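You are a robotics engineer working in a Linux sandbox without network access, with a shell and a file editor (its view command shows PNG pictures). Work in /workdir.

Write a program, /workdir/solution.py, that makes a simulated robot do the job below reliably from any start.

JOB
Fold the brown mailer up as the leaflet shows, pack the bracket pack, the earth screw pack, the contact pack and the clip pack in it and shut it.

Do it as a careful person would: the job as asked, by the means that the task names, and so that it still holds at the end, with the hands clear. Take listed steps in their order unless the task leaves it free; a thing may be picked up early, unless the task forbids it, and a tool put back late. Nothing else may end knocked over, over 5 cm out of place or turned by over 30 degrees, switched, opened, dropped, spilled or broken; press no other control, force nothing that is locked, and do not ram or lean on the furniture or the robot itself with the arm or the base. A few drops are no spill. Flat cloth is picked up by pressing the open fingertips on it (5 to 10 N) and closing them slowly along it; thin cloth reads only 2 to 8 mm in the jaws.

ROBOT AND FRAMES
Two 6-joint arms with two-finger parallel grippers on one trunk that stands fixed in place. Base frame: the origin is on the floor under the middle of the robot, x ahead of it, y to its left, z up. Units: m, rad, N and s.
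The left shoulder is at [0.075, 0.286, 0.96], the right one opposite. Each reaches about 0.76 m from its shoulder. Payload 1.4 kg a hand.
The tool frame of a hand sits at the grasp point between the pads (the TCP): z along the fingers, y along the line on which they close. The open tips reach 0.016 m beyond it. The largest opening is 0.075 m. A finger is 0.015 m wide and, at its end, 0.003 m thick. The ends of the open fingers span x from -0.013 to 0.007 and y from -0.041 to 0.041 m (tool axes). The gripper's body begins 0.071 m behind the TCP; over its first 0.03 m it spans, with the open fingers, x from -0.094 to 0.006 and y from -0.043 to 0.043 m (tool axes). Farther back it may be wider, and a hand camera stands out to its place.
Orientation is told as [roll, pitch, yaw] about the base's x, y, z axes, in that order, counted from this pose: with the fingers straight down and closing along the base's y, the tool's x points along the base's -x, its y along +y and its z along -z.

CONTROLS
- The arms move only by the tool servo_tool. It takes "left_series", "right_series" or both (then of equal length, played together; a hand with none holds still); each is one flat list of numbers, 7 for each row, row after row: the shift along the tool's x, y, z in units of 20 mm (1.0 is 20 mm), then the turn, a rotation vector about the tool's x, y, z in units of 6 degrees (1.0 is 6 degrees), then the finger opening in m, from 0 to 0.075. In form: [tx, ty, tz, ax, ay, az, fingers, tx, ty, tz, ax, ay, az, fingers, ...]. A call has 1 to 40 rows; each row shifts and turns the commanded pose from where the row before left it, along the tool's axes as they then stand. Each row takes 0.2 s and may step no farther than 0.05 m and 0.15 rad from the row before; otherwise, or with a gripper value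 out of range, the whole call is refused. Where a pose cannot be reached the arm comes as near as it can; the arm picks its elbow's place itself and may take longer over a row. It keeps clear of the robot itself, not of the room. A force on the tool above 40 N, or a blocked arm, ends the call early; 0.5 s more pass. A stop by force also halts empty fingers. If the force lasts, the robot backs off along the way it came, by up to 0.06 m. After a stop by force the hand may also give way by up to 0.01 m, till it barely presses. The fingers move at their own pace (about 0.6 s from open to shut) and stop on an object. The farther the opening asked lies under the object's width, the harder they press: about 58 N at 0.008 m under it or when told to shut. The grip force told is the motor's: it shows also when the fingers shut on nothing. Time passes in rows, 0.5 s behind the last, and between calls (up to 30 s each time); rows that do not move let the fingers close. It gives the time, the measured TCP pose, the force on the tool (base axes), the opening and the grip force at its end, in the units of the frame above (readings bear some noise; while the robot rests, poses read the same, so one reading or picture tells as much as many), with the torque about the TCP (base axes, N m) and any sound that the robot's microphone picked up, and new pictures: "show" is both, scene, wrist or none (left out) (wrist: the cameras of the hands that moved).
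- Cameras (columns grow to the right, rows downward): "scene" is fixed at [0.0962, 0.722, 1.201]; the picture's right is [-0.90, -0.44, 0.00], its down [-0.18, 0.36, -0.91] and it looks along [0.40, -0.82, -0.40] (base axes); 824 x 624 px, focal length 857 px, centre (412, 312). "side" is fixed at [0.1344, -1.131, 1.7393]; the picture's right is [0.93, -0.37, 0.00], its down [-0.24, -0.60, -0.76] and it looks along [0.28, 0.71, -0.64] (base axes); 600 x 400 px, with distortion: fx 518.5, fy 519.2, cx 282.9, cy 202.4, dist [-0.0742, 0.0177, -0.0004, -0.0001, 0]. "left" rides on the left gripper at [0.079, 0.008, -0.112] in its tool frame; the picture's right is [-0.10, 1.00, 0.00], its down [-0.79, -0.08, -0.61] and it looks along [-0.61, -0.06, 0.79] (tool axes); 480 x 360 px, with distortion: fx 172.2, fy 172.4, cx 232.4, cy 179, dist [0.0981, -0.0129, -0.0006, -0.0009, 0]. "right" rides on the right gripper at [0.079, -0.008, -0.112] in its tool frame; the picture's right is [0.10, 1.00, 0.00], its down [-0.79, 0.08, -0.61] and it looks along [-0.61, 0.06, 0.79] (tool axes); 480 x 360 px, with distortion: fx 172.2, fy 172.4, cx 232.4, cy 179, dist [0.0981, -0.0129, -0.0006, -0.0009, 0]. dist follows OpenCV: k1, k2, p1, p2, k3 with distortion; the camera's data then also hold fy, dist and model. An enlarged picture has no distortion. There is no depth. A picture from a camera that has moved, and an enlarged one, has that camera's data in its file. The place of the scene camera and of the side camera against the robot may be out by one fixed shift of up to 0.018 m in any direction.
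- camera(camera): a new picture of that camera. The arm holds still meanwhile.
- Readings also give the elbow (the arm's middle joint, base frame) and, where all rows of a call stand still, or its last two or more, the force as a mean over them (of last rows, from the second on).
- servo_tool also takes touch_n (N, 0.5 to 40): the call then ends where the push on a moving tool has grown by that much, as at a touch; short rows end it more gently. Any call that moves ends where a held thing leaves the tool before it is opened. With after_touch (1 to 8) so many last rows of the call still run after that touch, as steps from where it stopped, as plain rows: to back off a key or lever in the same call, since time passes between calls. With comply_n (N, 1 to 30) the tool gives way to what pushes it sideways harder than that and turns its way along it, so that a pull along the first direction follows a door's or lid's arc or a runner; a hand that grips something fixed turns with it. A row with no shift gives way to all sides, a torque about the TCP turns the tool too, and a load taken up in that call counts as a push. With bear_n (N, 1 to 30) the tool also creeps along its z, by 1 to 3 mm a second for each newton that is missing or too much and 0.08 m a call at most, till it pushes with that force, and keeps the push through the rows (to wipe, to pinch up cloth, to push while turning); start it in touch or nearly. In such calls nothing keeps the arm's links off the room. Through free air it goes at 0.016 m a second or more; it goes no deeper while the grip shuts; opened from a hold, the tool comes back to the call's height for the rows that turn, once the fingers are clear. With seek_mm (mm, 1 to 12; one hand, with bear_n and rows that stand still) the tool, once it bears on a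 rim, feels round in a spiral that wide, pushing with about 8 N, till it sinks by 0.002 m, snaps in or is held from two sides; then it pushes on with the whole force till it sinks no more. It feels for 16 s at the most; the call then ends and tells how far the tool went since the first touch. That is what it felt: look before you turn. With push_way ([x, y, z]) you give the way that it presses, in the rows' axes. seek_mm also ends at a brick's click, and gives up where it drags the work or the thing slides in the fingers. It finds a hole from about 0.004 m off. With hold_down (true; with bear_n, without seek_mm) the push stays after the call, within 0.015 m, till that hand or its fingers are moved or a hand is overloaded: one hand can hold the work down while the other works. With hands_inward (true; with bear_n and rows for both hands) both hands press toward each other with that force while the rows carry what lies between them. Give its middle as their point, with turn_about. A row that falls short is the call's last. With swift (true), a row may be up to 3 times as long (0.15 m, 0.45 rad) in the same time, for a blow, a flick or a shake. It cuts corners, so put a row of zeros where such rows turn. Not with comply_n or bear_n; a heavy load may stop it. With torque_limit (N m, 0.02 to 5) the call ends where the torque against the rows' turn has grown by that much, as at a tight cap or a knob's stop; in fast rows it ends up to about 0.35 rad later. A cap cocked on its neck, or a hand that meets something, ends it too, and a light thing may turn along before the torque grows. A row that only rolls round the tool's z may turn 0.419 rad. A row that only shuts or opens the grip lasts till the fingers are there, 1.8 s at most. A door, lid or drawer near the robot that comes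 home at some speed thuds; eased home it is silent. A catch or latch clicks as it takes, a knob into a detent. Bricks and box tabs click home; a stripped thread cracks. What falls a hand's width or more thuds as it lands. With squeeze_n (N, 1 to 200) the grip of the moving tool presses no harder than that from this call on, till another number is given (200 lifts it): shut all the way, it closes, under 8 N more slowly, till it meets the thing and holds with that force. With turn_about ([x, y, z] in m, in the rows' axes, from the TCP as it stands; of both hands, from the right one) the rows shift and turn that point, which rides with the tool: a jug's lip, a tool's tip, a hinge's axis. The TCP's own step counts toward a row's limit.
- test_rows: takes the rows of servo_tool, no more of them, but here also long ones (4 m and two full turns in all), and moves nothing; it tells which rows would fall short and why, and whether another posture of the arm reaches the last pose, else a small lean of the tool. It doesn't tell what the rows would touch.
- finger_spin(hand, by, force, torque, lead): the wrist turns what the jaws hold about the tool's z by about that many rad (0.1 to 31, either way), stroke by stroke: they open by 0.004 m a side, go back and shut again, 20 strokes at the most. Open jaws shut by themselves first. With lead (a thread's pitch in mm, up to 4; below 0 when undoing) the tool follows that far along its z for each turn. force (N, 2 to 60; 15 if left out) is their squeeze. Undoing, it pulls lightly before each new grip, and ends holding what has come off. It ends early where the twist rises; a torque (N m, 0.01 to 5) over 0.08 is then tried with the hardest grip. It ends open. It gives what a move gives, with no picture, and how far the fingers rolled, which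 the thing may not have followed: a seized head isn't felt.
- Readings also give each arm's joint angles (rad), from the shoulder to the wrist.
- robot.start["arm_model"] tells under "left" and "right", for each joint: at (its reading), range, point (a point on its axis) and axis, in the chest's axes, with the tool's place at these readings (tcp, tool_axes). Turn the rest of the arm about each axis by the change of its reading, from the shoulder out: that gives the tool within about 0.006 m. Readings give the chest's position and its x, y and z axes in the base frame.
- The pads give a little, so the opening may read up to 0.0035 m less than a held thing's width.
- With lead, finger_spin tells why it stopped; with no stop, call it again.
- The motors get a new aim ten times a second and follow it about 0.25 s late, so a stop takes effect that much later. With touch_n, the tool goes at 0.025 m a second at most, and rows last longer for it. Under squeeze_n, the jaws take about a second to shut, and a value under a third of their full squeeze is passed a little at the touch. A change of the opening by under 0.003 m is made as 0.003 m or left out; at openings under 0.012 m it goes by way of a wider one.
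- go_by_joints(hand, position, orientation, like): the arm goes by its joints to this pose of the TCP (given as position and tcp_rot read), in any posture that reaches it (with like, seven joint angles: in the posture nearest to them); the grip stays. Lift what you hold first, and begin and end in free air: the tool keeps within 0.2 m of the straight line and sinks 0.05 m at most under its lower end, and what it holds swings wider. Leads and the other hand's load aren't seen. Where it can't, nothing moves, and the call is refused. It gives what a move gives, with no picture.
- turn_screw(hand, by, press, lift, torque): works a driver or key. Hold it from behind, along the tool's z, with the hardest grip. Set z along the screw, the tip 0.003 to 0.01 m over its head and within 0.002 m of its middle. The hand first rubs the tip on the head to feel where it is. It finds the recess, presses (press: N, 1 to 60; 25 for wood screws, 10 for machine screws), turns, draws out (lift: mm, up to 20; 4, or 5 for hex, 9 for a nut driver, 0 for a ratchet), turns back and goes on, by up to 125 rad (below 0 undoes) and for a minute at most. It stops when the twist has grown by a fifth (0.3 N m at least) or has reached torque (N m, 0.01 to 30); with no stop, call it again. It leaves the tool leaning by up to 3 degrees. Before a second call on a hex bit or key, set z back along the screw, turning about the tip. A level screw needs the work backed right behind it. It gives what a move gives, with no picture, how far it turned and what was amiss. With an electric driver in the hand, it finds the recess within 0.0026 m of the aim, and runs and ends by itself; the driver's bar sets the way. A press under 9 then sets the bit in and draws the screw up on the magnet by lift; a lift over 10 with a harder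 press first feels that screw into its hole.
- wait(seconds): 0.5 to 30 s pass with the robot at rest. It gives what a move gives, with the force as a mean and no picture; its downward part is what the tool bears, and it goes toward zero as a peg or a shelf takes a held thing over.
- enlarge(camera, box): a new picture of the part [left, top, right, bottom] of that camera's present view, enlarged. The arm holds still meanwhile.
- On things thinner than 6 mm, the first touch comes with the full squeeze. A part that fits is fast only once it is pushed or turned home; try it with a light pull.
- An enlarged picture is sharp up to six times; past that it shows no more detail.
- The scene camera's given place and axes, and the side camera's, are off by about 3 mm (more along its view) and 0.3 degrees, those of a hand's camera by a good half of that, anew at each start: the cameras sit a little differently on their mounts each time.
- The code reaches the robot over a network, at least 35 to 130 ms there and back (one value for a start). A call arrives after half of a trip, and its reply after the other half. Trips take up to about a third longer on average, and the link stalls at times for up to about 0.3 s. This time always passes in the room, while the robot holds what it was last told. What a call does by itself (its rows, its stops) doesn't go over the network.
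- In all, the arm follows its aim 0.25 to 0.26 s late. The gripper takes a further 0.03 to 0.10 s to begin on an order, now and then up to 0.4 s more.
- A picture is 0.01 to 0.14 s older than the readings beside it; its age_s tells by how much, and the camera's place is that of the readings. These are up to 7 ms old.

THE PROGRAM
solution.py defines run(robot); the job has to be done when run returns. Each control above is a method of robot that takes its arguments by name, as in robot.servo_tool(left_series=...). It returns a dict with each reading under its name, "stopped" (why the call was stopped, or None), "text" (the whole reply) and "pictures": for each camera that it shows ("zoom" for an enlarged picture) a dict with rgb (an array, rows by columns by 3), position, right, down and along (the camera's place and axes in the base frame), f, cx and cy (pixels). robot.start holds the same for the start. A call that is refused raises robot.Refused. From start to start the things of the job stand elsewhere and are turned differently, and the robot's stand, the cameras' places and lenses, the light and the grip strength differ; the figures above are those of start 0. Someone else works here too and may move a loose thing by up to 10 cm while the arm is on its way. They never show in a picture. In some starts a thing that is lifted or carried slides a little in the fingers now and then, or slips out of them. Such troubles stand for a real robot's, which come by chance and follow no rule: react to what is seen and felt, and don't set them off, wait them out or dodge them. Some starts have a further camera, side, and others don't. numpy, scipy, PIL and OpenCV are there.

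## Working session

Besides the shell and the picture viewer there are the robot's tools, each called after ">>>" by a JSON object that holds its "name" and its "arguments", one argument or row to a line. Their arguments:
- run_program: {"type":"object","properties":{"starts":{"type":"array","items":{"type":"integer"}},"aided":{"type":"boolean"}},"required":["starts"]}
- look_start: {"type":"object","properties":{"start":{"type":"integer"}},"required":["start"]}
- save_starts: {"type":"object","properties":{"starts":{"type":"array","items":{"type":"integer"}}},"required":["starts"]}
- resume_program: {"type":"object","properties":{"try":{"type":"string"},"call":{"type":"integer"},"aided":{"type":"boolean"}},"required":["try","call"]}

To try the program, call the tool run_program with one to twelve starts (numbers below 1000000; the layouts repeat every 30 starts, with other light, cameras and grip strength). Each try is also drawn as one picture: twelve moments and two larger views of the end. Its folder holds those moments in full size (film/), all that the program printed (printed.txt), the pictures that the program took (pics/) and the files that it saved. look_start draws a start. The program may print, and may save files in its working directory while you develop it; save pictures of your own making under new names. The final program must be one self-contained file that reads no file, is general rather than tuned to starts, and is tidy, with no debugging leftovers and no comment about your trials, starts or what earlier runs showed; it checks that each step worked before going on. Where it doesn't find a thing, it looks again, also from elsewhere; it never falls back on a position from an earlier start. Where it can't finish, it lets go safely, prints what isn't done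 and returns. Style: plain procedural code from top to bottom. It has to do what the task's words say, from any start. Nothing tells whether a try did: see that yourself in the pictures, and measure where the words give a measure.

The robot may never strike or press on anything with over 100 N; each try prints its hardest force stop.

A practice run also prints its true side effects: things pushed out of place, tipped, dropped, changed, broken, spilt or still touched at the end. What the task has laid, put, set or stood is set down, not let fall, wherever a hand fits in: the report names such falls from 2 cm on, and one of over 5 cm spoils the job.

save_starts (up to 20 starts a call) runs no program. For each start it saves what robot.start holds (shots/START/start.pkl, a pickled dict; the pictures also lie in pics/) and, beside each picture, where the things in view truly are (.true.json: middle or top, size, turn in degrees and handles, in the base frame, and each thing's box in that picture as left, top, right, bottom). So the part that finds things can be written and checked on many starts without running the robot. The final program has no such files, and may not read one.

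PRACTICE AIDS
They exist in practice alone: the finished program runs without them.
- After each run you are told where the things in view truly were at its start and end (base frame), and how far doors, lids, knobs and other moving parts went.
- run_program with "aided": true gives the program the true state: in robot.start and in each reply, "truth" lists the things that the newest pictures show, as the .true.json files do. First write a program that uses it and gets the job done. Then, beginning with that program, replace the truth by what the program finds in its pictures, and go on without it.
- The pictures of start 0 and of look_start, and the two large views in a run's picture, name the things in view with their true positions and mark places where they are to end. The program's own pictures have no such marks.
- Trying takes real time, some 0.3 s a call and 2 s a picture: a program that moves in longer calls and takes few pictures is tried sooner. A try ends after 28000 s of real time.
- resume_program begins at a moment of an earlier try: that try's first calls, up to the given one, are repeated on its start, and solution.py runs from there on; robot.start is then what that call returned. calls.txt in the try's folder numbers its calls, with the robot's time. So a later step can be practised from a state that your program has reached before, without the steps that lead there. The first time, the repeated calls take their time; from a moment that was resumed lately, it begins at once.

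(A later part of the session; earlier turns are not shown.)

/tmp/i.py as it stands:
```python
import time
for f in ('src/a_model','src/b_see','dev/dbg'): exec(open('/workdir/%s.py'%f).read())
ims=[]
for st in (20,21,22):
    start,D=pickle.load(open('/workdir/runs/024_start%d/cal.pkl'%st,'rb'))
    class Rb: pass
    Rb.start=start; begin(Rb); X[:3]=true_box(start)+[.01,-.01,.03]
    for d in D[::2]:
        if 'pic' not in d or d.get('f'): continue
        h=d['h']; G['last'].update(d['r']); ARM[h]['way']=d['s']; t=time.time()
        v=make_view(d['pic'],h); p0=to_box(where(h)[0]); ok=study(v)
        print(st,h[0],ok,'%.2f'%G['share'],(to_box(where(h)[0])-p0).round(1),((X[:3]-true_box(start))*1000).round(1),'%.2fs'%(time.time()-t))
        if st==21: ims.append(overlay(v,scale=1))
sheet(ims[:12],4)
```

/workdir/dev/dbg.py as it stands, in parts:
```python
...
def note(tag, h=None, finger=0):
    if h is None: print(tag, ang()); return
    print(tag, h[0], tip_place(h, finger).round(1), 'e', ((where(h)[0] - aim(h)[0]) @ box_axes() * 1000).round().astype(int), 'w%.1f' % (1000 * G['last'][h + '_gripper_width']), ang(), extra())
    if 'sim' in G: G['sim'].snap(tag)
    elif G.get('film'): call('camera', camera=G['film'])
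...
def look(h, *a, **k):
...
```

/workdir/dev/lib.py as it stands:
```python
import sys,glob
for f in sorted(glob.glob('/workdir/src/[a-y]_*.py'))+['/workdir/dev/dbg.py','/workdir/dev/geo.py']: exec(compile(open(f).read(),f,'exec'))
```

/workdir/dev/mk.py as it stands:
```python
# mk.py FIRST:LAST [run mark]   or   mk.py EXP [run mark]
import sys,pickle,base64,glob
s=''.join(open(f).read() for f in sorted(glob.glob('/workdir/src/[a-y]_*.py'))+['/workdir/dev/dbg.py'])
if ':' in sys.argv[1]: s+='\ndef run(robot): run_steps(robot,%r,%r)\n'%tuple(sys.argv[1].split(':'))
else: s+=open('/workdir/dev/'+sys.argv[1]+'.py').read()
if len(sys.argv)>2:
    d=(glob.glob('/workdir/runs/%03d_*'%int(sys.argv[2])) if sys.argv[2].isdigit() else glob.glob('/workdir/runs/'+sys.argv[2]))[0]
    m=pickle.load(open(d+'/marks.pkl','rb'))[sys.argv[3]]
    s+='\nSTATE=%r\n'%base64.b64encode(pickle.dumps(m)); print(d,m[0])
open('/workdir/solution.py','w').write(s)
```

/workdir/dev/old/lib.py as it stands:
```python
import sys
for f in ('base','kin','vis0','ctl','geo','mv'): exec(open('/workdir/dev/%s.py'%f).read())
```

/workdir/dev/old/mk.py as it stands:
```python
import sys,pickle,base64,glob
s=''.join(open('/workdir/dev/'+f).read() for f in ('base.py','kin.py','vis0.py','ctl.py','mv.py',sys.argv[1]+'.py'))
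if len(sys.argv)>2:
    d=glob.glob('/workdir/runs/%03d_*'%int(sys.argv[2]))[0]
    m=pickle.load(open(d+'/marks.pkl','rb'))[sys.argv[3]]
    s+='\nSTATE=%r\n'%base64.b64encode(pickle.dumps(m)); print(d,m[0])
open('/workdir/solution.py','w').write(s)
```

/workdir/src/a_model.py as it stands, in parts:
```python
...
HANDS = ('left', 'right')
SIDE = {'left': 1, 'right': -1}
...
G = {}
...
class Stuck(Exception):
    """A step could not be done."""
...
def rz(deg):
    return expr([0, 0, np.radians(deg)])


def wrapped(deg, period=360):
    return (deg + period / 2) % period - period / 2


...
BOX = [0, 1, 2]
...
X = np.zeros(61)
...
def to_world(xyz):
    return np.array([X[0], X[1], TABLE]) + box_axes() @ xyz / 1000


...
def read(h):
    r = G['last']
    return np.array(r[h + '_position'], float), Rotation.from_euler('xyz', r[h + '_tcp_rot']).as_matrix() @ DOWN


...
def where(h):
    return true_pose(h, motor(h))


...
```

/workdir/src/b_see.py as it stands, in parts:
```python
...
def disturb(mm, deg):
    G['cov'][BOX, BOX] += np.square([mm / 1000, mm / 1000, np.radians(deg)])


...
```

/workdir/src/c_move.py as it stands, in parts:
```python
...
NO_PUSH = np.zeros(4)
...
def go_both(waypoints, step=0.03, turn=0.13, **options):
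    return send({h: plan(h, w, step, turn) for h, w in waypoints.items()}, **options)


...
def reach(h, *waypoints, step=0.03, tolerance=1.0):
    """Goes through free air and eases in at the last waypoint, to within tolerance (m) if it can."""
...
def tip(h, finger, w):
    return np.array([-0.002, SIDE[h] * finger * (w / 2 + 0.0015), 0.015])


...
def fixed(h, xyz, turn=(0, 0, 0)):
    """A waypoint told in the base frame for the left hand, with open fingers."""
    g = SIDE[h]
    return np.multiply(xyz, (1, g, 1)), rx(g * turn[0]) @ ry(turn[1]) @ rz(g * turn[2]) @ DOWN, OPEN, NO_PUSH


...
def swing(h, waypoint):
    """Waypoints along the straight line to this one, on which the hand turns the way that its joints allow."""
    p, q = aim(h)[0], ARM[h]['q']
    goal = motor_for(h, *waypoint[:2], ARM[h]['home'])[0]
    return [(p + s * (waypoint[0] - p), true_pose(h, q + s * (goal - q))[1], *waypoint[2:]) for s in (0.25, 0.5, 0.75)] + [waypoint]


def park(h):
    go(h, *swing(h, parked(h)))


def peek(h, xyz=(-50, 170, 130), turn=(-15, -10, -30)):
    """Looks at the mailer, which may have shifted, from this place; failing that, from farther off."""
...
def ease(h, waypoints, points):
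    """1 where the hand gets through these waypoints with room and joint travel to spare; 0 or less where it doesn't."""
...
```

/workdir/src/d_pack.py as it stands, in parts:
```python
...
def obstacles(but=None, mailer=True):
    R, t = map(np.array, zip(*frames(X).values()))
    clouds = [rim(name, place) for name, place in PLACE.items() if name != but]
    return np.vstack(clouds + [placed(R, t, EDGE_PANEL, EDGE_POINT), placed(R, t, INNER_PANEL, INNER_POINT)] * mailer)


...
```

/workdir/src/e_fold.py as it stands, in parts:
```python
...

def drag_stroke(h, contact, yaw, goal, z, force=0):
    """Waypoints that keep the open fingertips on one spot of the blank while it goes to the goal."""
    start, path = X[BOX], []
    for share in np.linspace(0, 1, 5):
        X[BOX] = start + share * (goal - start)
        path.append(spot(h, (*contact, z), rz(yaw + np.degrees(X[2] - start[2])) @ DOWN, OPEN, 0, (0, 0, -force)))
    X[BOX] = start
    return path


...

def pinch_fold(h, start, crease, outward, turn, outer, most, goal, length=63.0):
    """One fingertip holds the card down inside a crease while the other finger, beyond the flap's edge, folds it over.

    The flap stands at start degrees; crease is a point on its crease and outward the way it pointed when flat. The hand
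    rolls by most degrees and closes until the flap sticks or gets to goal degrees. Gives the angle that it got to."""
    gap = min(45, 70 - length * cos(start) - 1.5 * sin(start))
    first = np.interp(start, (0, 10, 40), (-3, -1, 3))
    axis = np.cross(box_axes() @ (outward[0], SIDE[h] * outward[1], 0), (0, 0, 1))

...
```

```bash
cd /workdir; cat dev/osim.py; cat dev/geo.py; python dev/mk.py :survey
```

```text
# offline physics stand-in for the robot (dev only); exec after lib.py
import mujoco, copy
START0=pickle.load(open('/workdir/shots/20/start.pkl','rb'))
KP=STIFFNESS; BAND=LAG
def panels():
    Pn={'base':(None,None,None,0,rect(-61.5,61.5,-103.2,103.2)),
        'front wall':('base',(-61.5,0),(0,1,0),200,rect(-124.6,-63,-100,100)),
        'back wall':('base',(61.5,0),(0,-1,0),200,rect(63,124.6,-100,100)),
        'lid':('back wall',(124.6,0),(0,-1,0),185,rect(126,244.2,-92.3,92.3)),
        'tuck flap':('lid',(244.2,0),(0,-1,0),174,[(245.5,-87),(282,-87),(301,-76),(304,-65),(304,65),(301,76),(282,87),(245.5,87)])}
    for n,g in (('left',1),('right',-1)):
        m=lambda L,sx=1:[(sx*x,g*y) for x,y in L]
        ear=[(65.5,103),(122.8,103),(121,134),(106.5,156.8),(69,156.8),(65.5,153)]
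        Pn[n+' front ear']=('front wall',(0,g*100),(g,0,0),57,m(ear,-1)); Pn[n+' back ear']=('back wall',(0,g*100),(g,0,0),57,m(ear))
        Pn[n+' outer wall']=('base',(0,g*103.2),(g,0,0),127,m(rect(-63.5,63.5,104.5,166.3)))
        Pn[n+' wall top']=(n+' outer wall',(0,g*166.3),(g,0,0),119,m(rect(-59.5,59.5,166.3,173)))
        Pn[n+' inner wall']=(n+' wall top',(0,g*173),(g,0,0),119,m([(-59.5,173),(59.5,173),(56,233.5),(-56,233.5)]))
        Pn[n+' lid wing']=('lid',(0,g*92.2),(g,0,0),111,m([(127,93),(131,106),(141,120),(158,133.5),(180,146),(220.5,146),(238.5,93)]))
    return Pn
OPANELS=panels()
def model(box=(0.42,0,0),mu=0.8,packs=()):
    meshes=[]; V=lambda a:' '.join('%.5f'%x for x in np.ravel(a))
    def mesh(p,name,cls):
        meshes.append('<mesh name="%s" vertex="%s"/>'%(name,V(p))); return '<geom name="%s" mesh="%s" class="%s"/>'%(name,name,cls)
    arms=''
    for h in ('left','right'):
        a=ARM[h]; L,F=links(h); prev=np.zeros(3); s=''
        for k in range(6):
            c=a['point'][k]
            s+='<body name="%s%d" pos="%s" gravcomp="1"><inertial pos="0 0 0" mass="%g" diaginertia=".002 .002 .002"/><joint name="%s%d" axis="%s" armature="%g" damping="%g" frictionloss="%g" solimpfriction=".99 .999 .001" solreffriction=".005 1"/>'%(h,k,V(c-prev),[.1,1.,1.,.5,.4,.6][k],h,k,V(a['axis'][k]),.03 if k<3 else .005,6 if k<3 else 1.0,KP[k]*BAND[k]); prev=c
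            for i,p in enumerate(L.get(k,[])): s+=mesh(p-c,'%s.l%d.%d'%(h[0],k,i),'arm')
        for sd,ps in F.items():
            s+='<body name="%sf%d" gravcomp="1"><inertial pos="0 0 0" mass=".05" diaginertia="1e-4 1e-4 1e-4"/><joint name="%sf%d" type="slide" axis="%s" armature="1" damping="60" range="0 .0375" solreflimit=".005 1"/>'%(h,sd,h,sd,V(sd*a['R'][:,1]))
            for i,p in enumerate(ps): s+=mesh(p-prev,'%s.f%+d.%d'%(h[0],sd,i),'arm')
            s+='</body>'
        arms+=s+'</body>'*6
    def panel(n,o):
        par,c,ax,L,poly=OPANELS[n]; c=np.array([*(c or (0,0)),0])/1000
        s='<body name="%s" pos="%s">'%(n,V(c-o))
        s+='<joint name="%s" axis="%s" range="-1.5 3.1" armature="2e-5" damping="%g" stiffness="1"/>'%(n,V(ax),L*4e-5) if par else '<freejoint/>'
        s+=mesh(np.array([(x,y,z) for x,y in poly for z in (-1.45,1.45)])/1000-c,n,'card')
        return s+''.join(panel(k,c) for k in OPANELS if OPANELS[k][0]==n)+'</body>'
    b=panel('base',np.zeros(3))
    b=b.replace('<body name="base" pos="0.00000 0.00000 0.00000">','<body name="base" pos="%g %g .7415" euler="0 0 %g">'%(box[0],box[1],np.radians(box[2])))
    pk=''.join('<body name="%s" pos="%s" euler="0 0 %g"><freejoint/><geom name="%s" type="box" size="%s" class="card" density="500"/></body>'%(n,V([x,y,.74+sz[2]/2000]),np.radians(a),n,V(np.array(sz)/2000)) for n,sz,x,y,a in packs)
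    eq=''.join('<joint joint1="%sf1" joint2="%sf-1" solref=".005 1"/>'%(h,h) for h in ARM)
    return mujoco.MjModel.from_xml_string('''<mujoco><compiler angle="radian"/><option timestep=".002" integrator="implicitfast" cone="elliptic" impratio="10"/>
<default><geom solref=".005 1" solimp=".98 .999 .001"/><default class="arm"><geom type="mesh" contype="2" conaffinity="1" friction="%g"/></default><default class="card"><geom type="mesh" contype="1" conaffinity="1" friction=".6" density="200"/></default></default>
<asset>%s</asset><worldbody><geom name="table" type="plane" size="1 1 1" pos="0 0 .74" friction=".35" priority="1"/><geom name="slab" type="box" size=".125 .45 .03" pos=".035 0 .85" contype="0" conaffinity="0"/>%s%s%s</worldbody><equality>%s</equality></mujoco>'''%(mu,''.join(meshes),arms,b,pk,eq))
class Kin:
    def __init__(s,m):
        s.m=m; s.d=mujoco.MjData(m); nm=[m.geom(i).name for i in range(m.ngeom)]; s.nm=nm
        s.g={h:[i for i,n in enumerate(nm) if n.startswith(h[0]+'.')] for h in ARM}; s.slab=nm.index('slab')
        s.adr={h:m.joint(h+'0').qposadr[0] for h in ARM}; s.cards=[nm.index(n) for n in OPANELS]
    def put(s,h,q,w):
        s.d.qpos[s.adr[h]:s.adr[h]+6]=q-ARM[h]['at']; s.d.qpos[s.adr[h]+6:s.adr[h]+8]=w/2
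    def dist(s,A,B,mx=0.08):
        m,d=s.m,s.d; A=np.array(A); B=np.array(B)
        lo=np.linalg.norm(d.geom_xpos[A][:,None]-d.geom_xpos[B],axis=2)-m.geom_rbound[A][:,None]-m.geom_rbound[B]; best=(mx,None,None)
        for k in np.argsort(lo,axis=None):
            i,j=divmod(k,len(B))
            if lo[i,j]>best[0]: break
            x=mujoco.mj_geomDistance(m,d,A[i],B[j],mx,None)
            if x==0: x=mujoco.mj_geomDistance(m,d,B[j],A[i],mx*1.7,None)
            if x==0: continue
            if x<best[0]: best=(x,s.nm[A[i]],s.nm[B[j]])
        return best
    def gaps(s):
        mujoco.mj_kinematics(s.m,s.d)
        return s.dist(s.g['left'],s.g['right']), min(s.dist([i for i in s.g[h] if '.l1' not in s.nm[i]],[s.slab]) for h in ARM)
class Sim:
    def __init__(s,box=(0.42,0,0),mu=0.8,packs=(),keep=0.6,stiff=1.0,off=None,folds=None,lock=None,load=0):
        load_arms(START0); s.m=m=model(box,mu,packs); s.d=d=mujoco.MjData(m); s.K=Kin(m); s.keep=keep
        s.hn=[n for n in OPANELS if OPANELS[n][0]]; s.j=np.array([m.joint(n).id for n in s.hn]); s.qa=m.jnt_qposadr[s.j]
        s.ty=np.array([OPANELS[n][3] for n in s.hn])*1e-3*stiff; s.top=np.zeros(len(s.j)); s.rest=np.zeros(len(s.j))
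        s.off=off or {h:np.zeros(6) for h in ARM}; s.packs=[p[0] for p in packs]
        s.q={h:ARM[h]['at'].copy() for h in ARM}; s.aim={h:s.q[h].copy() for h in ARM}; s.cmd={h:fk(h,s.q[h]) for h in ARM}
        s.w={h:.075 for h in ARM}; s.wa=dict(s.w); s.sq={h:58. for h in ARM}
        s.adr=s.K.adr; s.dof={h:m.joint(h+'0').dofadr[0] for h in ARM}
        for h in ARM: d.qpos[s.adr[h]+6:s.adr[h]+8]=.0375; d.qpos[s.adr[h]:s.adr[h]+6]=s.off[h]
        s.lock=lock or {}; b=m.body('base'); b.inertia[:]*=1+load/b.mass[0]/2; b.mass[0]+=load
        for n in s.lock: m.dof_armature[m.joint(n).dofadr[0]]=2e-4; m.dof_damping[m.joint(n).dofadr[0]]=.05
        for n,a in {**(folds or {}),**s.lock}.items():
            i=s.hn.index(n); d.qpos[s.qa[i]]=np.radians(a); s.top[i]=np.radians(a/keep+9.5); s.rest[i]=np.radians(a)-(s.top[i]-np.radians(a))/3
        s.touch={}; s.warn={}; s.frames=[]; s.peak=np.zeros(len(s.j)); s.crease(); mujoco.mj_forward(m,d)
        s.start=dict(s.reply(),arm_model=START0['arm_model']); s.start['chest position']=START0['chest position']
    def crease(s):
        th=s.d.qpos[s.qa]; y=np.radians(9.5); s.top=np.maximum(s.top,np.abs(th)); rng=(y+(1-s.keep)*np.maximum(s.top-y,0))/.75
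        s.rest=np.clip(s.rest,th-rng,th+np.minimum(rng,np.radians(42))); s.peak=np.maximum(s.peak,th)
        k1=.8*s.ty/rng; k2=.2*s.ty/.02; s.r2=np.clip(getattr(s,'r2',th+.02*(th>0)),th-.02,th+.02)
        s.m.qpos_spring[s.qa]=(k1*s.rest+k2*s.r2)/(k1+k2); s.m.jnt_stiffness[s.j]=k1+k2
        for n,a in getattr(s,'lock',{}).items(): i=s.hn.index(n); s.m.qpos_spring[s.qa[i]]=np.radians(a); s.m.jnt_stiffness[s.j[i]]=6
    def read(s,h): return s.d.qpos[s.adr[h]:s.adr[h]+6]+ARM[h]['at']-s.off[h]
    def run(s,T,q1=None):
        m,d=s.m,s.d; n=int(round(T/.004)); q0=dict(s.q)
        for i in range(n):
            for h in ARM:
                if q1 and h in q1: s.q[h]=q0[h]+(q1[h]-q0[h])*(i+1)/n
                s.aim[h]+=(s.q[h]-s.aim[h])*.035; k=s.dof[h]
                d.qfrc_applied[k:k+6]=KP*(s.aim[h]-s.read(h))
                w=2*d.qpos[s.adr[h]+6]; s.wa[h]+=np.clip(s.w[h]-(.008 if s.w[h]==0 else 0)-s.wa[h],-5e-4,5e-4)
                d.qfrc_applied[k+6:k+8]=np.clip((s.wa[h]-w)*7000,-s.sq[h],40)
            s.crease(); mujoco.mj_step(m,d,2)
            if i%10==0:
                f=np.zeros(6); tot={}
                for c in range(d.ncon):
                    a,b=(s.K.nm[g] for g in d.contact.geom[c])
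                    if a[1]=='.' or b[1]=='.' or (a in s.packs)!=(b in s.packs) and 'table' not in (a,b):
                        mujoco.mj_contactForce(m,d,c,f); k=tuple(sorted((a,b),key=lambda x:x[1]!='.')); tot[k]=tot.get(k,0)+f[0]
                for k,v in tot.items():
                    if v>.15: s.touch[k]=max(s.touch.get(k,0),v)
    def reply(s,**k):
        r=dict(stopped=None,text='',pictures={},t=s.d.time,**k)
        for h in ARM:
            q=s.read(h); p,R=fk(h,q); J=fk(h,q,True)[2]
            r[h+'_position']=list(p); r[h+'_tcp_rot']=list(Rotation.from_matrix(R@DOWN).as_euler('xyz')); r[h+'_joint angles']=list(np.insert(q,2,0))
            r[h+'_gripper_width']=max(0,2*s.d.qpos[s.adr[h]+6]); r[h+'_contact_force']=''
        b=s.d.body('base'); R=b.xmat.reshape(3,3)
        r['truth']=[dict(name='brown mailer',centre=np.round(b.xpos,4).tolist(),yaw=round(float(np.degrees(np.arctan2(R[1,0],R[0,0]))-90),1),tilt=round(float(np.degrees(np.arccos(min(1,R[2,2])))),1))]
        r['truth']+=[dict(name='brown mailer '+n,now=float(np.degrees(s.d.qpos[a])),centre=s.d.body(n).xipos.tolist()) for n,a in zip(s.hn,s.qa)]
        for n in s.packs: R=s.d.body(n).xmat.reshape(3,3); r['truth'].append(dict(name=n,centre=np.round(s.d.body(n).xpos,4).tolist(),yaw=float(np.degrees(np.arctan2(R[1,0],R[0,0])))))
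        return r
    def servo_tool(s,left_series=None,right_series=None,squeeze_n=None,**k):
        rows={h:np.reshape(x,(-1,7)) for h,x in (('left',left_series),('right',right_series)) if x is not None}
        for h in rows:
            if squeeze_n: s.sq[h]=min(58,squeeze_n)
        for i in range(len(next(iter(rows.values())))):
            q1={}
            for h,x in rows.items():
                p,R=s.cmd[h]; s.cmd[h]=(p+R@x[i,:3]*.02,R@expr(x[i,3:6]*np.radians(6))); s.w[h]=x[i,6]
                q1[h],e=ik(h,*s.cmd[h],s.q[h])
                if e>1e-3: s.warn['reach '+h]=max(s.warn.get('reach '+h,0),round(e*1000))
            s.run(.2,q1)
            for h in ARM: s.K.put(h,s.read(h)+s.off[h],2*s.d.qpos[s.adr[h]+6])
            for x,a,b in s.K.gaps():
                if x<.015 and x!=0: s.warn[a+'/'+b]=min(s.warn.get(a+'/'+b,99),round(x*1000))
        s.run(.56); return s.reply()
    def wait(s,seconds): s.run(min(seconds,1)); return s.reply()
    def camera(s,**k): return s.reply()
    enlarge=camera
    def news(s):
        t=' '.join('%s>%s:%.0f'%(a,''.join(w[0] for w in b.split()) if ' ' in b else b,v) for (a,b),v in sorted(s.touch.items()) if not (b.endswith('wall') and '.f' in a and v>12 and not G.get('all'))); w=dict(s.warn); s.touch={}; s.warn={}
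        return t+(' WARN %s'%w if w else '')
    def snap(s,tag=''):
        m,d=s.m,s.d; P=[]
        for i,n in enumerate(s.K.nm):
            if n=='table': continue
            if m.geom_type[i]==7: k=m.geom_dataid[i]; v=m.mesh_vert[m.mesh_vertadr[k]:m.mesh_vertadr[k]+m.mesh_vertnum[k]]
            else: v=boxp(*[(-x,x) for x in m.geom_size[i]])
            P.append((n,v@d.geom_xmat[i].reshape(3,3).T+d.geom_xpos[i]))
        s.frames.append((tag,P))
    def film(s,views=((200,35),),cols=4,S=330,span=.5,c=None):
        ims=[]
        for tag,P in s.frames:
          for az,el in views:
            a,e=np.radians([az,el]); f=np.array([np.cos(e)*np.cos(a),np.cos(e)*np.sin(a),np.sin(e)]); r=np.array([-np.sin(a),np.cos(a),0]); u=np.cross(f,r)
            im=np.full((S,S,3),240,np.uint8); o=np.array(c if c is not None else dict(P)['base'].mean(0)+[0,0,.08])
            for n,v in sorted(P,key=lambda x:x[1].mean(0)@f if x[0]!='base' else -9):
                if n=='slab' or '.l1' in n: continue
                H=(cv2.convexHull(np.float32(np.c_[(v-o)@r,-(v-o)@u]*S/span+S/2))*8).astype(np.int32); ov=im.copy()
                col=(200,120,120) if n[:2]=='l.' else (120,170,120) if n[:2]=='r.' else (110,170,215) if n in OPANELS else (90,90,230)
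                cv2.fillConvexPoly(ov,H,col,cv2.LINE_AA,3); im=cv2.addWeighted(ov,.6,im,.4,0); cv2.polylines(im,[H],True,(30,30,30),1,cv2.LINE_AA,3)
            cv2.putText(im,str(tag),(3,14),0,.5,(0,0,200),1); ims.append(im)
        ims+=[ims[0]*0]*(-len(ims)%cols)
        cv2.imwrite('/tmp/l.png',np.vstack([np.hstack(ims[i:i+cols]) for i in range(0,len(ims),cols)]))
def osetup(**k):
    S=Sim(**k); G.clear(); begin(S); G['sim']=S; PLAY[:]=0
    go_both({h:[parked(h)] for h in HANDS}); look('left')
    return S

TRAY={'front wall':88.8,'back wall':89,**{h+' '+n:a for h in HANDS for n,a in (('front ear',89.5),('back ear',89.5),('outer wall',89.6),('wall top',80),('inner wall',99.5))}}
# offline convex model of the arms (dev only)
import numpy as np, itertools
def boxp(x,y,z): return np.array(list(itertools.product(x,y,z)),float)
def cyl(a,b,r,n=10):
    a,b=np.array(a,float),np.array(b,float); d=(b-a)/np.linalg.norm(b-a); u=np.cross(d,[.3,.5,.8]); u/=np.linalg.norm(u); v=np.cross(d,u)
    c=[r*(np.cos(t)*u+np.sin(t)*v) for t in np.arange(n)*2*np.pi/n]
    return np.vstack([a+c,b+c])
# finger (+y side), tool frame mm, inner face at y=0
GFINGER=[np.vstack([boxp((-5,4),(0,3),(15,)),boxp((-8,4),(0,3.5),(12,)),boxp((-18,5),(0,6),(0,))]),
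        np.vstack([boxp((-18,5),(0,6),(0,)),boxp((-57,6),(2,17),(-47,))]),
        np.vstack([boxp((-57,6),(2,17),(-47,)),boxp((-94,6),(3,28),(-63,-70))])]
def hand_parts(g):
    c=np.array([86,8*g,-123]); Rc=np.array([[-.1*g,1,0],[-.79,-.08*g,-.61],[-.61,-.06*g,.79]])
    return [boxp((-94,6),(-46,46),(-71,-91)), cyl((-44,0,-91),(-44,0,-137),29), boxp((-90,-70),(-14,14),(-91,-111)),
            boxp((-20,80),(8*g-4,8*g+4),(-127,-119)), boxp((-12,12),(-12,12),(-12,12))@Rc+c]
def link_frames(h,q):
    """transform of each link from the arm_model pose"""
    a=ARM[h]; R=np.eye(3); t=np.zeros(3); out=[]
    for w,c,d in zip(a['axis'],a['point'],q-a['at']):
        Q=expr(w*d); t=t+R@(c-Q@c); R=R@Q; out.append((R,t))
    return out
def links(h):
    """convex pieces per link in world at the arm_model pose"""
    a=ARM[h]; P=a['point']; A=a['axis']; g=1 if h=='left' else -1
    T=lambda v: v/1000@a['R'].T+a['tcp']
    z=a['R'][:,2]; o=T(np.array([-44,0,0.])); n=A[4]
    j5=o+z*((P[4]-o)@z); n=n*np.sign((P[4]-j5)@n)
    mid=lambda p: p-A[1]*((p-P[0])@A[1])
    e,w=mid(P[2]),mid(P[3]); s=mid(P[1])
    L={1:[cyl(s,e,.036)],2:[cyl(e,w,.036),cyl(e-A[1]*.04,e+A[1]*.04,.04)],
       3:[cyl(w-A[1]*.035,w+A[1]*.035,.032),cyl(w,j5+(w-j5)*.55,.033),cyl(j5+n*.030-z*.005,j5+n*.090-z*.005,.034)],
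       4:[cyl(T(np.array([-44,0,-137.])),T(np.array([-44,0,-198.])),.03)],5:[T(p) for p in hand_parts(g)]}
    return L,{s_:[T(p*[1,s_,1]) for p in GFINGER] for s_ in (1,-1)}
def pieces(h,q,w):
    L,F=ARM[h].setdefault('geo',None) or links(h); ARM[h]['geo']=(L,F)
    fr=link_frames(h,q); out=[]
    for k,ps in L.items(): out+=[(k,p@fr[k][0].T+fr[k][1]) for p in ps]
    for s,ps in F.items(): out+=[(6+i,(p+s*w/2*ARM[h]['R'][:,1])@fr[5][0].T+fr[5][1]) for i,p in enumerate(ps)]
    return out
```

>>> {"name": "run_program", "arguments": {
  "starts": [11,28],
  "aided": true
}}

```text
start 11: the program ran to its end; ended at 55 s after 31 calls; force stops 0; side effects: none; picture: runs/050_start11/film.png
truly, at the start (base frame, m): brown mailer middle [0.303, -0.119, 0.741], turned -93.0 degrees; bracket pack middle [0.247, 0.355, 0.752], turned -67.0 degrees; brown mailer inside top [0.307, -0.119, 0.743], turned -93.0 degrees; earth screw pack middle [0.345, 0.333, 0.749], turned -140.0 degrees; contact pack middle [0.26, -0.523, 0.75], turned -79.0 degrees; clip pack middle [0.451, -0.343, 0.749], turned 31.0 degrees; brown mailer right outer wall middle [0.295, -0.254, 0.741], turned to 0.0 degrees (shut 90.0, open 0.0); brown mailer right back ear middle [0.387, -0.251, 0.741], turned to 0.0 degrees (shut 90.0, open 0.0); brown mailer right wall top middle [0.293, -0.288, 0.741], turned to 0.0 degrees (shut 90.0, open 0.0); brown mailer right inner wall middle [0.291, -0.323, 0.741], turned to 0.0 degrees (shut 90.0, open 0.0); brown mailer right front ear middle [0.204, -0.241, 0.741], turned to -0.0 degrees (shut 90.0, open 0.0); brown mailer right lid wing middle [0.481, -0.245, 0.741], turned to 0.0 degrees (shut 90.0, open 0.0); brown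 mailer back wall middle [0.396, -0.124, 0.741], turned to -0.0 degrees (shut 90.0, open 0.0); brown mailer front wall middle [0.21, -0.113, 0.741], turned to 0.0 degrees (shut 90.0, open 0.0); brown mailer lid middle [0.487, -0.129, 0.741], turned to -0.0 degrees (shut 90.0, open 0.0); leaflet middle [0.603, -0.46, 0.883], turned -91.0 degrees
truly, at the end (base frame, m): brown mailer middle [0.303, -0.119, 0.741], turned -93.0 degrees; bracket pack middle [0.247, 0.355, 0.752], turned -67.0 degrees; brown mailer inside top [0.307, -0.119, 0.743], turned -93.0 degrees; earth screw pack middle [0.345, 0.333, 0.749], turned -140.0 degrees; contact pack middle [0.26, -0.523, 0.75], turned -79.0 degrees; clip pack middle [0.451, -0.343, 0.749], turned 31.0 degrees; brown mailer right inner wall middle [0.291, -0.323, 0.741], turned to 0.0 degrees (shut 90.0, open 0.0); brown mailer right wall top middle [0.293, -0.288, 0.741], turned to 0.0 degrees (shut 90.0, open 0.0); brown mailer right outer wall middle [0.295, -0.254, 0.741], turned to 0.0 degrees (shut 90.0, open 0.0); brown mailer right back ear middle [0.387, -0.251, 0.741], turned to 0.0 degrees (shut 90.0, open 0.0); brown mailer right front ear middle [0.204, -0.241, 0.741], turned to -0.0 degrees (shut 90.0, open 0.0); brown mailer right lid wing middle [0.481, -0.245, 0.741], turned to 0.0 degrees (shut 90.0, open 0.0); leaflet middle [0.603, -0.46, 0.883], turned -91.0 degrees; brown mailer back wall middle [0.396, -0.124, 0.741], turned to -0.0 degrees (shut 90.0, open 0.0); brown mailer front wall middle [0.21, -0.113, 0.741], turned to 0.0 degrees (shut 90.0, open 0.0); brown mailer left inner wall middle [0.314, 0.085, 0.741], turned to 0.0 degrees (shut 90.0, open 0.0)
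truly, parts that move: brown mailer right outer wall turns from 90 (shut) to 0 (open) degrees: 0 at the start, 0 to 0 on the way, 0 at the end; brown mailer right back ear turns from 90 (shut) to 0 (open) degrees: 0 at the start, 0 to 0 on the way, 0 at the end; brown mailer right wall top turns from 90 (shut) to 0 (open) degrees: 0 at the start, 0 to 0 on the way, 0 at the end; brown mailer right inner wall turns from 90 (shut) to 0 (open) degrees: 0 at the start, 0 to 0 on the way, 0 at the end; brown mailer right front ear turns from 90 (shut) to 0 (open) degrees: -0 at the start, -0 to -0 on the way, -0 at the end; brown mailer right lid wing turns from 90 (shut) to 0 (open) degrees: 0 at the start, 0 to 0 on the way, 0 at the end; brown mailer back wall turns from 90 (shut) to 0 (open) degrees: -0 at the start, -0 to -0 on the way, -0 at the end; brown mailer front wall turns from 90 (shut) to 0 (open) degrees: 0 at the start, 0 to 0 on the way, 0 at the end
 resync l True [-1. -1.  1.]
 look#0 l OK 0.89 0 moved [ 74.6 114.2   4.3] err [ 4.  3. -0.] 
  front 0.148
 look#1 l OK 0.90 7 moved [ 1.4  1.1 -0.8] err [ 2. -1. -0.] 
 look#2 l OK 0.94 15 moved [ 5.8  3.9 -3.1] err [-7. -4. -1.] 
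 look#3 l OK 0.96 4 moved [ 1.9 -0.3  1. ] err [-7. -4. -1.] 
 look#4 l OK 0.90 11 moved [ 1.8 -2.2 -1.6] err [-9. -2. -1.] 
 look#5 l OK 0.95 1 moved [-0.7  0.5 -0.3] err [-8. -2. -1.] 
 resync r True [-0.  1.  0.]
 look#6 r OK 0.96 1 moved [-8.1 -0.2 -1.9] err [-0. -1. -1.] 
  front 0.148
 look#7 r OK 0.94 4 moved [-0. -1.  0.] err [-0.  0. -1.] 
 look#8 r OK 0.98 17 moved [ 4.9 -3.7 -1.9] err [-1.  0. -1.] 
 look#9 r OK 0.96 4 moved [ 1.   1.6 -0.6] err [-1.  0. -1.] 
 look#10 r OK 0.92 8 moved [ 0.5  0.8 -0.8] err [-1.  0. -0.] 
 look#11 r OK 0.99 4 moved [-0.3 -1.5  1.5] err [-1.  0. -0.] 
MARK survey 31 t=55  | 303 -119 0 a-3 t0
The mailer is folded, packed and shut.

start 28: the program ran to its end; ended at 59 s after 31 calls; force stops 0; side effects: none; picture: runs/050_start28/film.png
truly, at the start (base frame, m): brown mailer middle [0.442, -0.031, 0.741], turned 136.0 degrees; bracket pack middle [0.358, 0.249, 0.752], turned 76.0 degrees; brown mailer inside top [0.439, -0.034, 0.743], turned 136.0 degrees; earth screw pack middle [0.465, 0.184, 0.749], turned -60.0 degrees; contact pack middle [0.433, -0.356, 0.75], turned 122.0 degrees; clip pack middle [0.488, -0.544, 0.749], turned 151.0 degrees; brown mailer right wall top middle [0.319, 0.086, 0.741], turned to 0.0 degrees (shut 90.0, open 0.0); brown mailer right inner wall middle [0.294, 0.11, 0.741], turned to 0.0 degrees (shut 90.0, open 0.0); brown mailer right back ear middle [0.286, -0.009, 0.741], turned to 0.0 degrees (shut 90.0, open 0.0); brown mailer right outer wall middle [0.344, 0.062, 0.741], turned to 0.0 degrees (shut 90.0, open 0.0); brown mailer right lid wing middle [0.23, -0.086, 0.741], turned to 0.0 degrees (shut 90.0, open 0.0); brown mailer lid middle [0.315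, -0.164, 0.741], turned to -0.0 degrees (shut 90.0, open 0.0); brown mailer right front ear middle [0.413, 0.123, 0.741], turned to -0.0 degrees (shut 90.0, open 0.0); brown mailer tuck flap middle [0.254, -0.228, 0.741], turned to -0.0 degrees (shut 90.0, open 0.0); brown mailer back wall middle [0.378, -0.098, 0.741], turned to -0.0 degrees (shut 90.0, open 0.0); brown mailer left lid wing middle [0.398, -0.245, 0.741], turned to 0.0 degrees (shut 90.0, open 0.0)
truly, at the end (base frame, m): brown mailer middle [0.442, -0.031, 0.741], turned 136.0 degrees; bracket pack middle [0.358, 0.249, 0.752], turned 76.0 degrees; brown mailer inside top [0.439, -0.034, 0.743], turned 136.0 degrees; earth screw pack middle [0.465, 0.184, 0.749], turned -60.0 degrees; contact pack middle [0.433, -0.356, 0.75], turned 122.0 degrees; clip pack middle [0.488, -0.544, 0.749], turned 151.0 degrees; brown mailer tuck flap middle [0.254, -0.228, 0.741], turned to -0.0 degrees (shut 90.0, open 0.0); brown mailer left lid wing middle [0.398, -0.245, 0.741], turned to 0.0 degrees (shut 90.0, open 0.0); brown mailer lid middle [0.315, -0.164, 0.741], turned to -0.0 degrees (shut 90.0, open 0.0); brown mailer left back ear middle [0.471, -0.185, 0.741], turned to 0.0 degrees (shut 90.0, open 0.0); brown mailer right inner wall middle [0.294, 0.11, 0.741], turned to 0.0 degrees (shut 90.0, open 0.0); brown mailer right front ear middle [0.413, 0.123, 0.741], turned to -0.0 degrees (shut 90.0, open 0.0); brown mailer right wall top middle [0.319, 0.086, 0.741], turned to 0.0 degrees (shut 90.0, open 0.0); brown mailer back wall middle [0.378, -0.098, 0.741], turned to -0.0 degrees (shut 90.0, open 0.0); brown mailer right lid wing middle [0.23, -0.086, 0.741], turned to 0.0 degrees (shut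 90.0, open 0.0); brown mailer right outer wall middle [0.344, 0.062, 0.741], turned to 0.0 degrees (shut 90.0, open 0.0)
truly, parts that move: brown mailer right wall top turns from 90 (shut) to 0 (open) degrees: 0 at the start, 0 to 0 on the way, 0 at the end; brown mailer right inner wall turns from 90 (shut) to 0 (open) degrees: 0 at the start, 0 to 0 on the way, 0 at the end; brown mailer right back ear turns from 90 (shut) to 0 (open) degrees: 0 at the start, 0 to 0 on the way, 0 at the end; brown mailer right outer wall turns from 90 (shut) to 0 (open) degrees: 0 at the start, 0 to 0 on the way, 0 at the end; brown mailer right lid wing turns from 90 (shut) to 0 (open) degrees: 0 at the start, 0 to 0 on the way, 0 at the end; brown mailer lid turns from 90 (shut) to 0 (open) degrees: -0 at the start, -0 to -0 on the way, -0 at the end; brown mailer right front ear turns from 90 (shut) to 0 (open) degrees: -0 at the start, -0 to -0 on the way, -0 at the end; brown mailer tuck flap turns from 90 (shut) to 0 (open) degrees: -0 at the start, -0 to -0 on the way, -0 at the end
 resync l True [-1. -0.  0.]
 look#0 l OK 0.96 0 moved [  74.9 -476.4    3.5] err [ 9. 10.  3.] 
  front 0.244
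 look#1 l OK 0.90 2 moved [ 0.  -7.2 -0.6] err [5. 3. 1.] 
 look#2 l OK 0.93 8 moved [-3.7 -0.3  0. ] err [-1.  0.  0.] 
 look#3 l OK 0.91 1 moved [ 0.   1.  -0.4] err [-2. -1.  0.] 
 look#4 l OK 0.82 5 moved [ 0.6  1.1 -0.8] err [-1. -0. -0.] 
 look#5 l OK 0.93 1 moved [-0.  -1.1  1. ] err [-1.  1.  0.] 
 resync r True [-1.  1.  0.]
 look#6 r OK 0.95 1 moved [ 0.9 -0.6  0.1] err [2. 1. 0.] 
  front 0.244
 look#7 r OK 0.92 3 moved [ 0.8 -1.7  0.2] err [2. 1. 0.] 
 look#8 r OK 0.90 9 moved [ 0.3 -1.6 -4.3] err [3. 2. 0.] 
 look#9 r OK 0.96 2 moved [-0.8 -0.3  0.8] err [3. 2. 0.] 
 look#10 r OK 0.89 6 moved [-1.6  0.6 -0.1] err [3. 1. 0.] 
 look#11 r OK 0.91 1 moved [ 0.3 -0.6 -0.3] err [3. 1. 0.] 
MARK survey 31 t=59  | 442 -31 0 a226 t0
The mailer is folded, packed and shut.
```

```bash
cd /workdir; ls runs | tail -3
```

```text
049_start20
050_start11
050_start28
```

```bash
cd /workdir; cat /tmp/mock.py; for i in 1 2 3; do echo "--- m$i"; cat /tmp/m$i.py; done; cat /tmp/lay.py | head -30
```

```text
# kinematic mock: checks joint margins / reach / room along the planned waypoints
exec(open('/workdir/dev/lib.py').read())
class Rb: Refused=KeyError
rb=Rb(); rb.start=pickle.load(open('/workdir/shots/20/start.pkl','rb'))
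ST={}; TAG=['']
def mock_send(commands,**k):
    for h in commands:
        a=ARM[h]; a['cmd']=commands[h][-1][:2]; p,R=fk(h,a['q'])
        G['last'].update({h+'_position':list(p),h+'_tcp_rot':list(Rotation.from_matrix(R@DOWN).as_euler('xyz')),h+'_joint angles':list(np.insert(a['q'],2,0)),h+'_gripper_width':max(a['w'],G.get('minw',.003))})
    G['rows']=G.get('rows',0)+max(map(len,commands.values()))+3
    return True
send=mock_send
def command(h):
    a=ARM[h]; q=a['q']; lo,hi=a['range'].T; m=np.minimum(q-lo,hi-q)-(0,0,.3,0,0,0); s=ST.setdefault((TAG[0],h[0]),{})
    P=np.vstack([p for k,p in pieces(h,q,a['w']) if k>1]); P=np.vstack([P]+[(p[:len(p)//2]+p[len(p)//2:])/2 for k,p in pieces(h,q,a['w']) if k in(2,3)]); x,y,z=P.T; wall=G['front']+.55
    def low(k,v,e=''):
        if v<s.get(k,(9,))[0]: s[k]=(v,e)
    low('J',m.min(),m.argmin()+1); low('short',-G.get('short',0)); G['short']=0
    low('slab',np.hypot(np.maximum(x-.16,0),np.maximum(abs(z-.85)-.03,0)).min()); low('wall',(wall-x).min())
    low('leaf',np.max([wall-.18+.25*(z-TABLE)-x,y+.12,z-1.03],0).min()); o=abs(y)>.3
    if o.any(): low('side',z[o].min()-TABLE-.024)
    return (*fk(h,q),a['w'])
def call(n,**k): return G['last']
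def note(*a): pass
def mark(*a): pass
def look(h,**k): return True
def settle_command(h): ARM[h]['sure']=True
def learn(h): pass
def reset(front,box,folds={}):
    G.clear(); ST.clear(); begin(rb); PLAY[:]=0; G['front']=front; X[:3]=box[0],box[1],np.radians(box[2]); TAG[0]='-'
    for n,a in folds.items(): X[CREASE[n]]=np.radians(a)
    go_both({h:[parked(h)] for h in HANDS}); ST.clear()
def report(pre=''):
    for (t,h),s in ST.items():
        bad=[('J%d %.2f'%(s['J'][1],s['J'][0]),s['J'][0]<.2),('short %.0f'%(-1e3*s['short'][0]),s['short'][0]<-.001)]+[('%s %.0f'%(k,1e3*s[k][0]),s[k][0]<.03) for k in ('slab','wall','leaf','side') if k in s]
        if any(b for _,b in bad): print(pre,t,h,', '.join(w for w,b in bad if b))
    ST.clear()
def do(tag,f,*a,**k): TAG[0]=tag; return f(*a,**k)
--- m1
exec(open('/tmp/mock.py').read())
for front,box in ((.15,(.35,-.02,22)),(.15,(.34,0,28)),(.15,(.36,0.0,30)),(.25,(.40,-.02,22)),(.31,(.42,-.02,22))):
    print('--',front,box); reset(front,box,{'front wall':82})
    do('take',take_wall,'right',on_wall_middle); do('peek',peek,'left',(60,170,150),(-15,-10,-40)); do('fork',fork_back_wall,'left'); X[CREASE['back wall']]=1.27
    do('peek2',peek,'left',*BESIDE); do('flatten',flatten_back_wall,'left',160); report()
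for front,box in ((.15,(.36,0,12)),(.15,(.36,0,22)),(.25,(.391,.02,-3)),(.25,(.41,0,12)),(.25,(.41,0,22)),(.31,(.47,0,12)),(.31,(.47,0.03,22))):
    print('--',front,box); reset(front,box)
    for st in (0,20,60):
        G['minw']=0
        do('pinch%d'%st,lambda:(pinch_fold('left', st, (-61.5, 65), (-1, 0), (-22, 0, -90), -1, 40 if st > 40 else 44, 141)))
    do('peek',peek,'left', (-50, 110, 130), (-10, 0, -80))
    report()
--- m2
exec(open('/tmp/mock.py').read())
def sa(**k):
    for n,a in k.items(): X[CREASE[n.replace('_',' ')]]=np.radians(a)
for front,box in ((.15,(.415,0,0)),(.15,(.39,0.02,0)),(.15,(.38,0.0,0))):
    print('--',front,box); reset(front,box,{'front wall':82,'back wall':88,'lid':5})
    for h in HANDS:
        o=OTHER[h]
        do('take',take_wall,o,on_front_wall); do('peek',peek,h); sa(**{h+' back ear':-15}); do('bear',sweep_ear,h,'back',155); do('peek',peek,h); do('fear',sweep_ear,h,'front',135); do('peek',peek,h)
        sa(back_wall=75); do('raise',raise_back_wall,h); sa(back_wall=88); do('peek',peek,h); do('roll',roll_side,h,h=='right'); do('latch',latch_side,h); do('leave',leave_wall,o,on_front_wall); park(h); park(o)
        do('takes',take_wall,o,on_side_wall); do('peekb',peek,h,*BESIDE); sa(lid=7)
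        if h=='left': do('tuck',crease_tuck,h)
        sa(lid=-10,tuck_flap=51); do('peekl',peek,h,*AT_LID); do('wing',fold_wing,h); do('peekl',peek,h,*AT_LID); do('leave',leave_wall,o,on_side_wall); park(o); do('inside',look_inside,h); park(h)
    do('press',press_side_wall,'left'); do('peekb',peek,'right',*BESIDE); do('shut',shut_lid,'right'); do('peekb',peek,'right',*BESIDE)
    report()
reset(.15,(.4,0,0))
for i,v in enumerate(VIEWS): do('v%d'%i,reach,'right',fixed('right',*v))
report()
--- m3
exec(open('/tmp/mock.py').read())
import itertools
def sa(**k):
    for n,a in k.items(): X[CREASE[n.replace('_',' ')]]=np.radians(a)
def op(name,h):
    o=OTHER[h]
    if name in('bear','fear','roll'): do('take',take_wall,o,on_front_wall); do('peek',peek,h)
    if name=='bear': sa(**{h+' back ear':-15}); do('bear',sweep_ear,h,'back',155); do('peek',peek,h); sa(back_wall=75); do('raise',raise_back_wall,h)
    if name=='fear': do('fear',sweep_ear,h,'front',135)
    if name=='roll': do('roll',roll_side,h,h=='right'); do('latch',latch_side,h)
    if name in('tuck','wing'): do('takes',take_wall,o,on_side_wall); do('peekb',peek,h,*BESIDE)
    if name=='tuck': sa(lid=7); do('tuck',crease_tuck,h)
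    sa(lid=-10,tuck_flap=51)
    if name=='wing': do('wing',fold_wing,h)
    if name=='shut': do('press',press_side_wall,o); do('peekb',peek,h,*BESIDE); do('shut',shut_lid,h)
def score():
    return min((min(s['J'][0]*100,s['slab'][0]*1e3-5,s['wall'][0]*1e3,s['leaf'][0]*1e3+15,99 if s['short'][0]>-.001 else s['short'][0]*1e3),k) for k,s in ST.items())
for name,h in [a.split(',') for a in sys.argv[1:]]:
    res=[]
    for box in itertools.product((.39,.41,.43),(-.04,0,.04),(-24,-16,-8,0,8)):
        reset(.15,box,{'front wall':82,'back wall':88,'lid':5}); op(name,h); res.append((score(),box,copy.deepcopy(ST)))
    res.sort(key=lambda r:-r[0][0]); print('==',name,h)
    for (sc,k),box,st in res[:5]: print(box,'%.0f'%sc); ST.clear(); ST.update(st); report('    ')
import sys
exec(open('/workdir/dev/lib.py').read())
import json,glob
def things(s):
    T={}
    for f in glob.glob('/workdir/shots/%d/pics/*.true.json'%s):
        d=json.load(open(f))
        for t in (d if isinstance(d,list) else d.get('things',d)): T[t['name']]=t
    return T
ims=[];S=320
P=lambda p:(int(S/2-p[1]*S/1.3),int(S*.72-(p[0]-.05)*S/1.3))
names=set()
for s in range(30):
    T=things(s); names|={n for n in T if 'mailer' not in n}
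    im=np.full((int(S*.75),S,3),255,np.uint8)
    m=T['brown mailer']; X[:]=0; X[:3]=*m['centre'][:2],np.radians(m['yaw']+90)
    for n,(R,t) in frames(X).items():
        pts=np.array([(x,y,0) for x,y in PANELS[n][3]])/1000@R.T+t
        cv2.fillPoly(im,[np.array([P(p) for p in pts])],(140,190,220))
    for n,c in (('bracket pack',(255,0,0)),('earth screw pack',(0,160,0)),('contact pack',(0,130,255)),('clip pack',(0,0,220)))+tuple((n,(90,90,90)) for n in T if 'mailer' not in n and 'pack' not in n):
        if n not in T: print(s,'no',n); continue
        t=T[n]; a=np.array([(x,y,0) for x,y in rect(-.5,.5,-.5,.5)])*[*t['size'][:2],0]@rz(t['yaw']).T+t.get('centre',t.get('top'))
        cv2.fillPoly(im,[np.array([P(p) for p in a])],c)
    for g in (1,-1):
        cv2.circle(im,P((.075,g*.286)),int(.48*S/1.3),(180,180,180))
    cv2.putText(im,str(s),(3,14),0,.5,(0,0,0)); cv2.rectangle(im,(0,0),(S-1,int(S*.75)-1),(0,0,0)); ims.append(im)
sheet(ims,6); print(names)
```

```bash
cd /workdir; python - <<'EOF'
import re
s=open('src/e_fold.py').read()
a=s.index('def drag_stroke'); b=s.index('def pinch_fold')
new='''def drag_stroke(h, along, pitch, goal, z, force=0):
    """Waypoints that keep the fingertips on one spot, beside a point along the blank, while it goes to the goal."""
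    start, places = X[BOX], []
    contact = (along, 0, z) + rz(-np.degrees(start[2] + goal[2]) / 2) @ (0, 82 * SIDE[h], 0)
    for share in np.linspace(0, 1, 5):
        X[BOX] = start + share * (goal - start)
        places.append(to_world(contact))
    X[BOX] = start
    R, ways = fixed(h, (0, 0, 0), (-16, pitch, -15))[1], np.gradient(places, axis=0)
    return [(p - R @ tip(h, 0, 0), R, 0.0, force * np.r_[0.35 * way[:2] / (np.linalg.norm(way) + 0.002), -1, 0]) for p, way in zip(places, ways)]


def drag_blank(x, y, yaw):
    """Slides the flat blank to this place, stroke by stroke, with both hands' fingertips pressed on it."""
    for _ in range(10):
        turn = wrapped(yaw - np.degrees(X[2]))
        if np.hypot(x - X[0], y - X[1]) < 0.018 and abs(turn) < 6:
            return
        # A blank that has far to turn is turned about its middle, well clear of the wall and the leaflet.
        middle = to_world((70, 0, 0))[:2]
        if abs(turn) < 70:
            target = (x, y) + rz(yaw)[:2, 0] * 0.07
        else:
            target = np.array([min(x + 0.05, G['front'] + 0.2), 0.06])
            turn = np.clip(turn, -65, 65) * (np.linalg.norm(target - middle) < 0.07)
        yaw_next = np.degrees(X[2]) + turn
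        goal = np.r_[target - rz(yaw_next)[:2, 0] * 0.07, np.radians(yaw_next)]
        points = obstacles(mailer=False)
        along, pitch = max(((along, pitch) for along in (60, 20, 100, -20, 140, 180) for pitch in (0, -15, 15)),
                           key=lambda way: min(ease(h, drag_stroke(h, *way, goal, 3)[::2], points) for h in HANDS))

        def first(z):
            return {h: drag_stroke(h, along, pitch, goal, z)[:1] for h in HANDS}

        for h in HANDS:
            reach(h, *swing(h, first(120)[h][0]))
        was = X[BOX]
        disturb(3, 1)
        if not look('left'):
            park('right')
            peek('left')
        if np.linalg.norm(X[:2] - was[:2]) > 0.02:
            continue
        go_both(first(12))
        go_both(first(1), step=0.004)
        go_both({h: [(*first(3)[h][0][:3], np.array([0, 0, -10, 0]))] + drag_stroke(h, along, pitch, goal, 3, 10) for h in HANDS},
                step=0.012)
        note('dragged', 'left'); note('dragged', 'right')
        X[BOX] = was + 0.9 * (goal - was)
        go_both({h: [(where(h)[0] + (0, 0, z), where(h)[1], 0.0, NO_PUSH) for z in (0, 0.02, 0.14)] for h in HANDS})
        park('right')
        disturb(15, 8)
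        peek('left', (0, 0, 200), (0, 0, 0))
    raise Stuck('the blank could not be slid into place')


'''
open('src/e_fold.py','w').write(s[:a]+new+s[b:])
EOF
grep -n "def peek" -A9 src/c_move.py
```

```text
199:def peek(h, xyz=(-50, 170, 130), turn=(-15, -10, -30)):
200-    """Looks at the mailer, which may have shifted, from this place; failing that, from farther off."""
201-    disturb(6, 3)
202-    for place, way in ((xyz, turn), ((-70, 190, 200), (-20, -25, -25)), ((-110, 200, 280), (0, -15, -20))):
203-        reach(h, *swing(h, spot(h, place, way, OPEN)))
204-        if look(h):
205-            return
206-    raise Stuck('the mailer is not seen in the shape expected')
207-
208-
```

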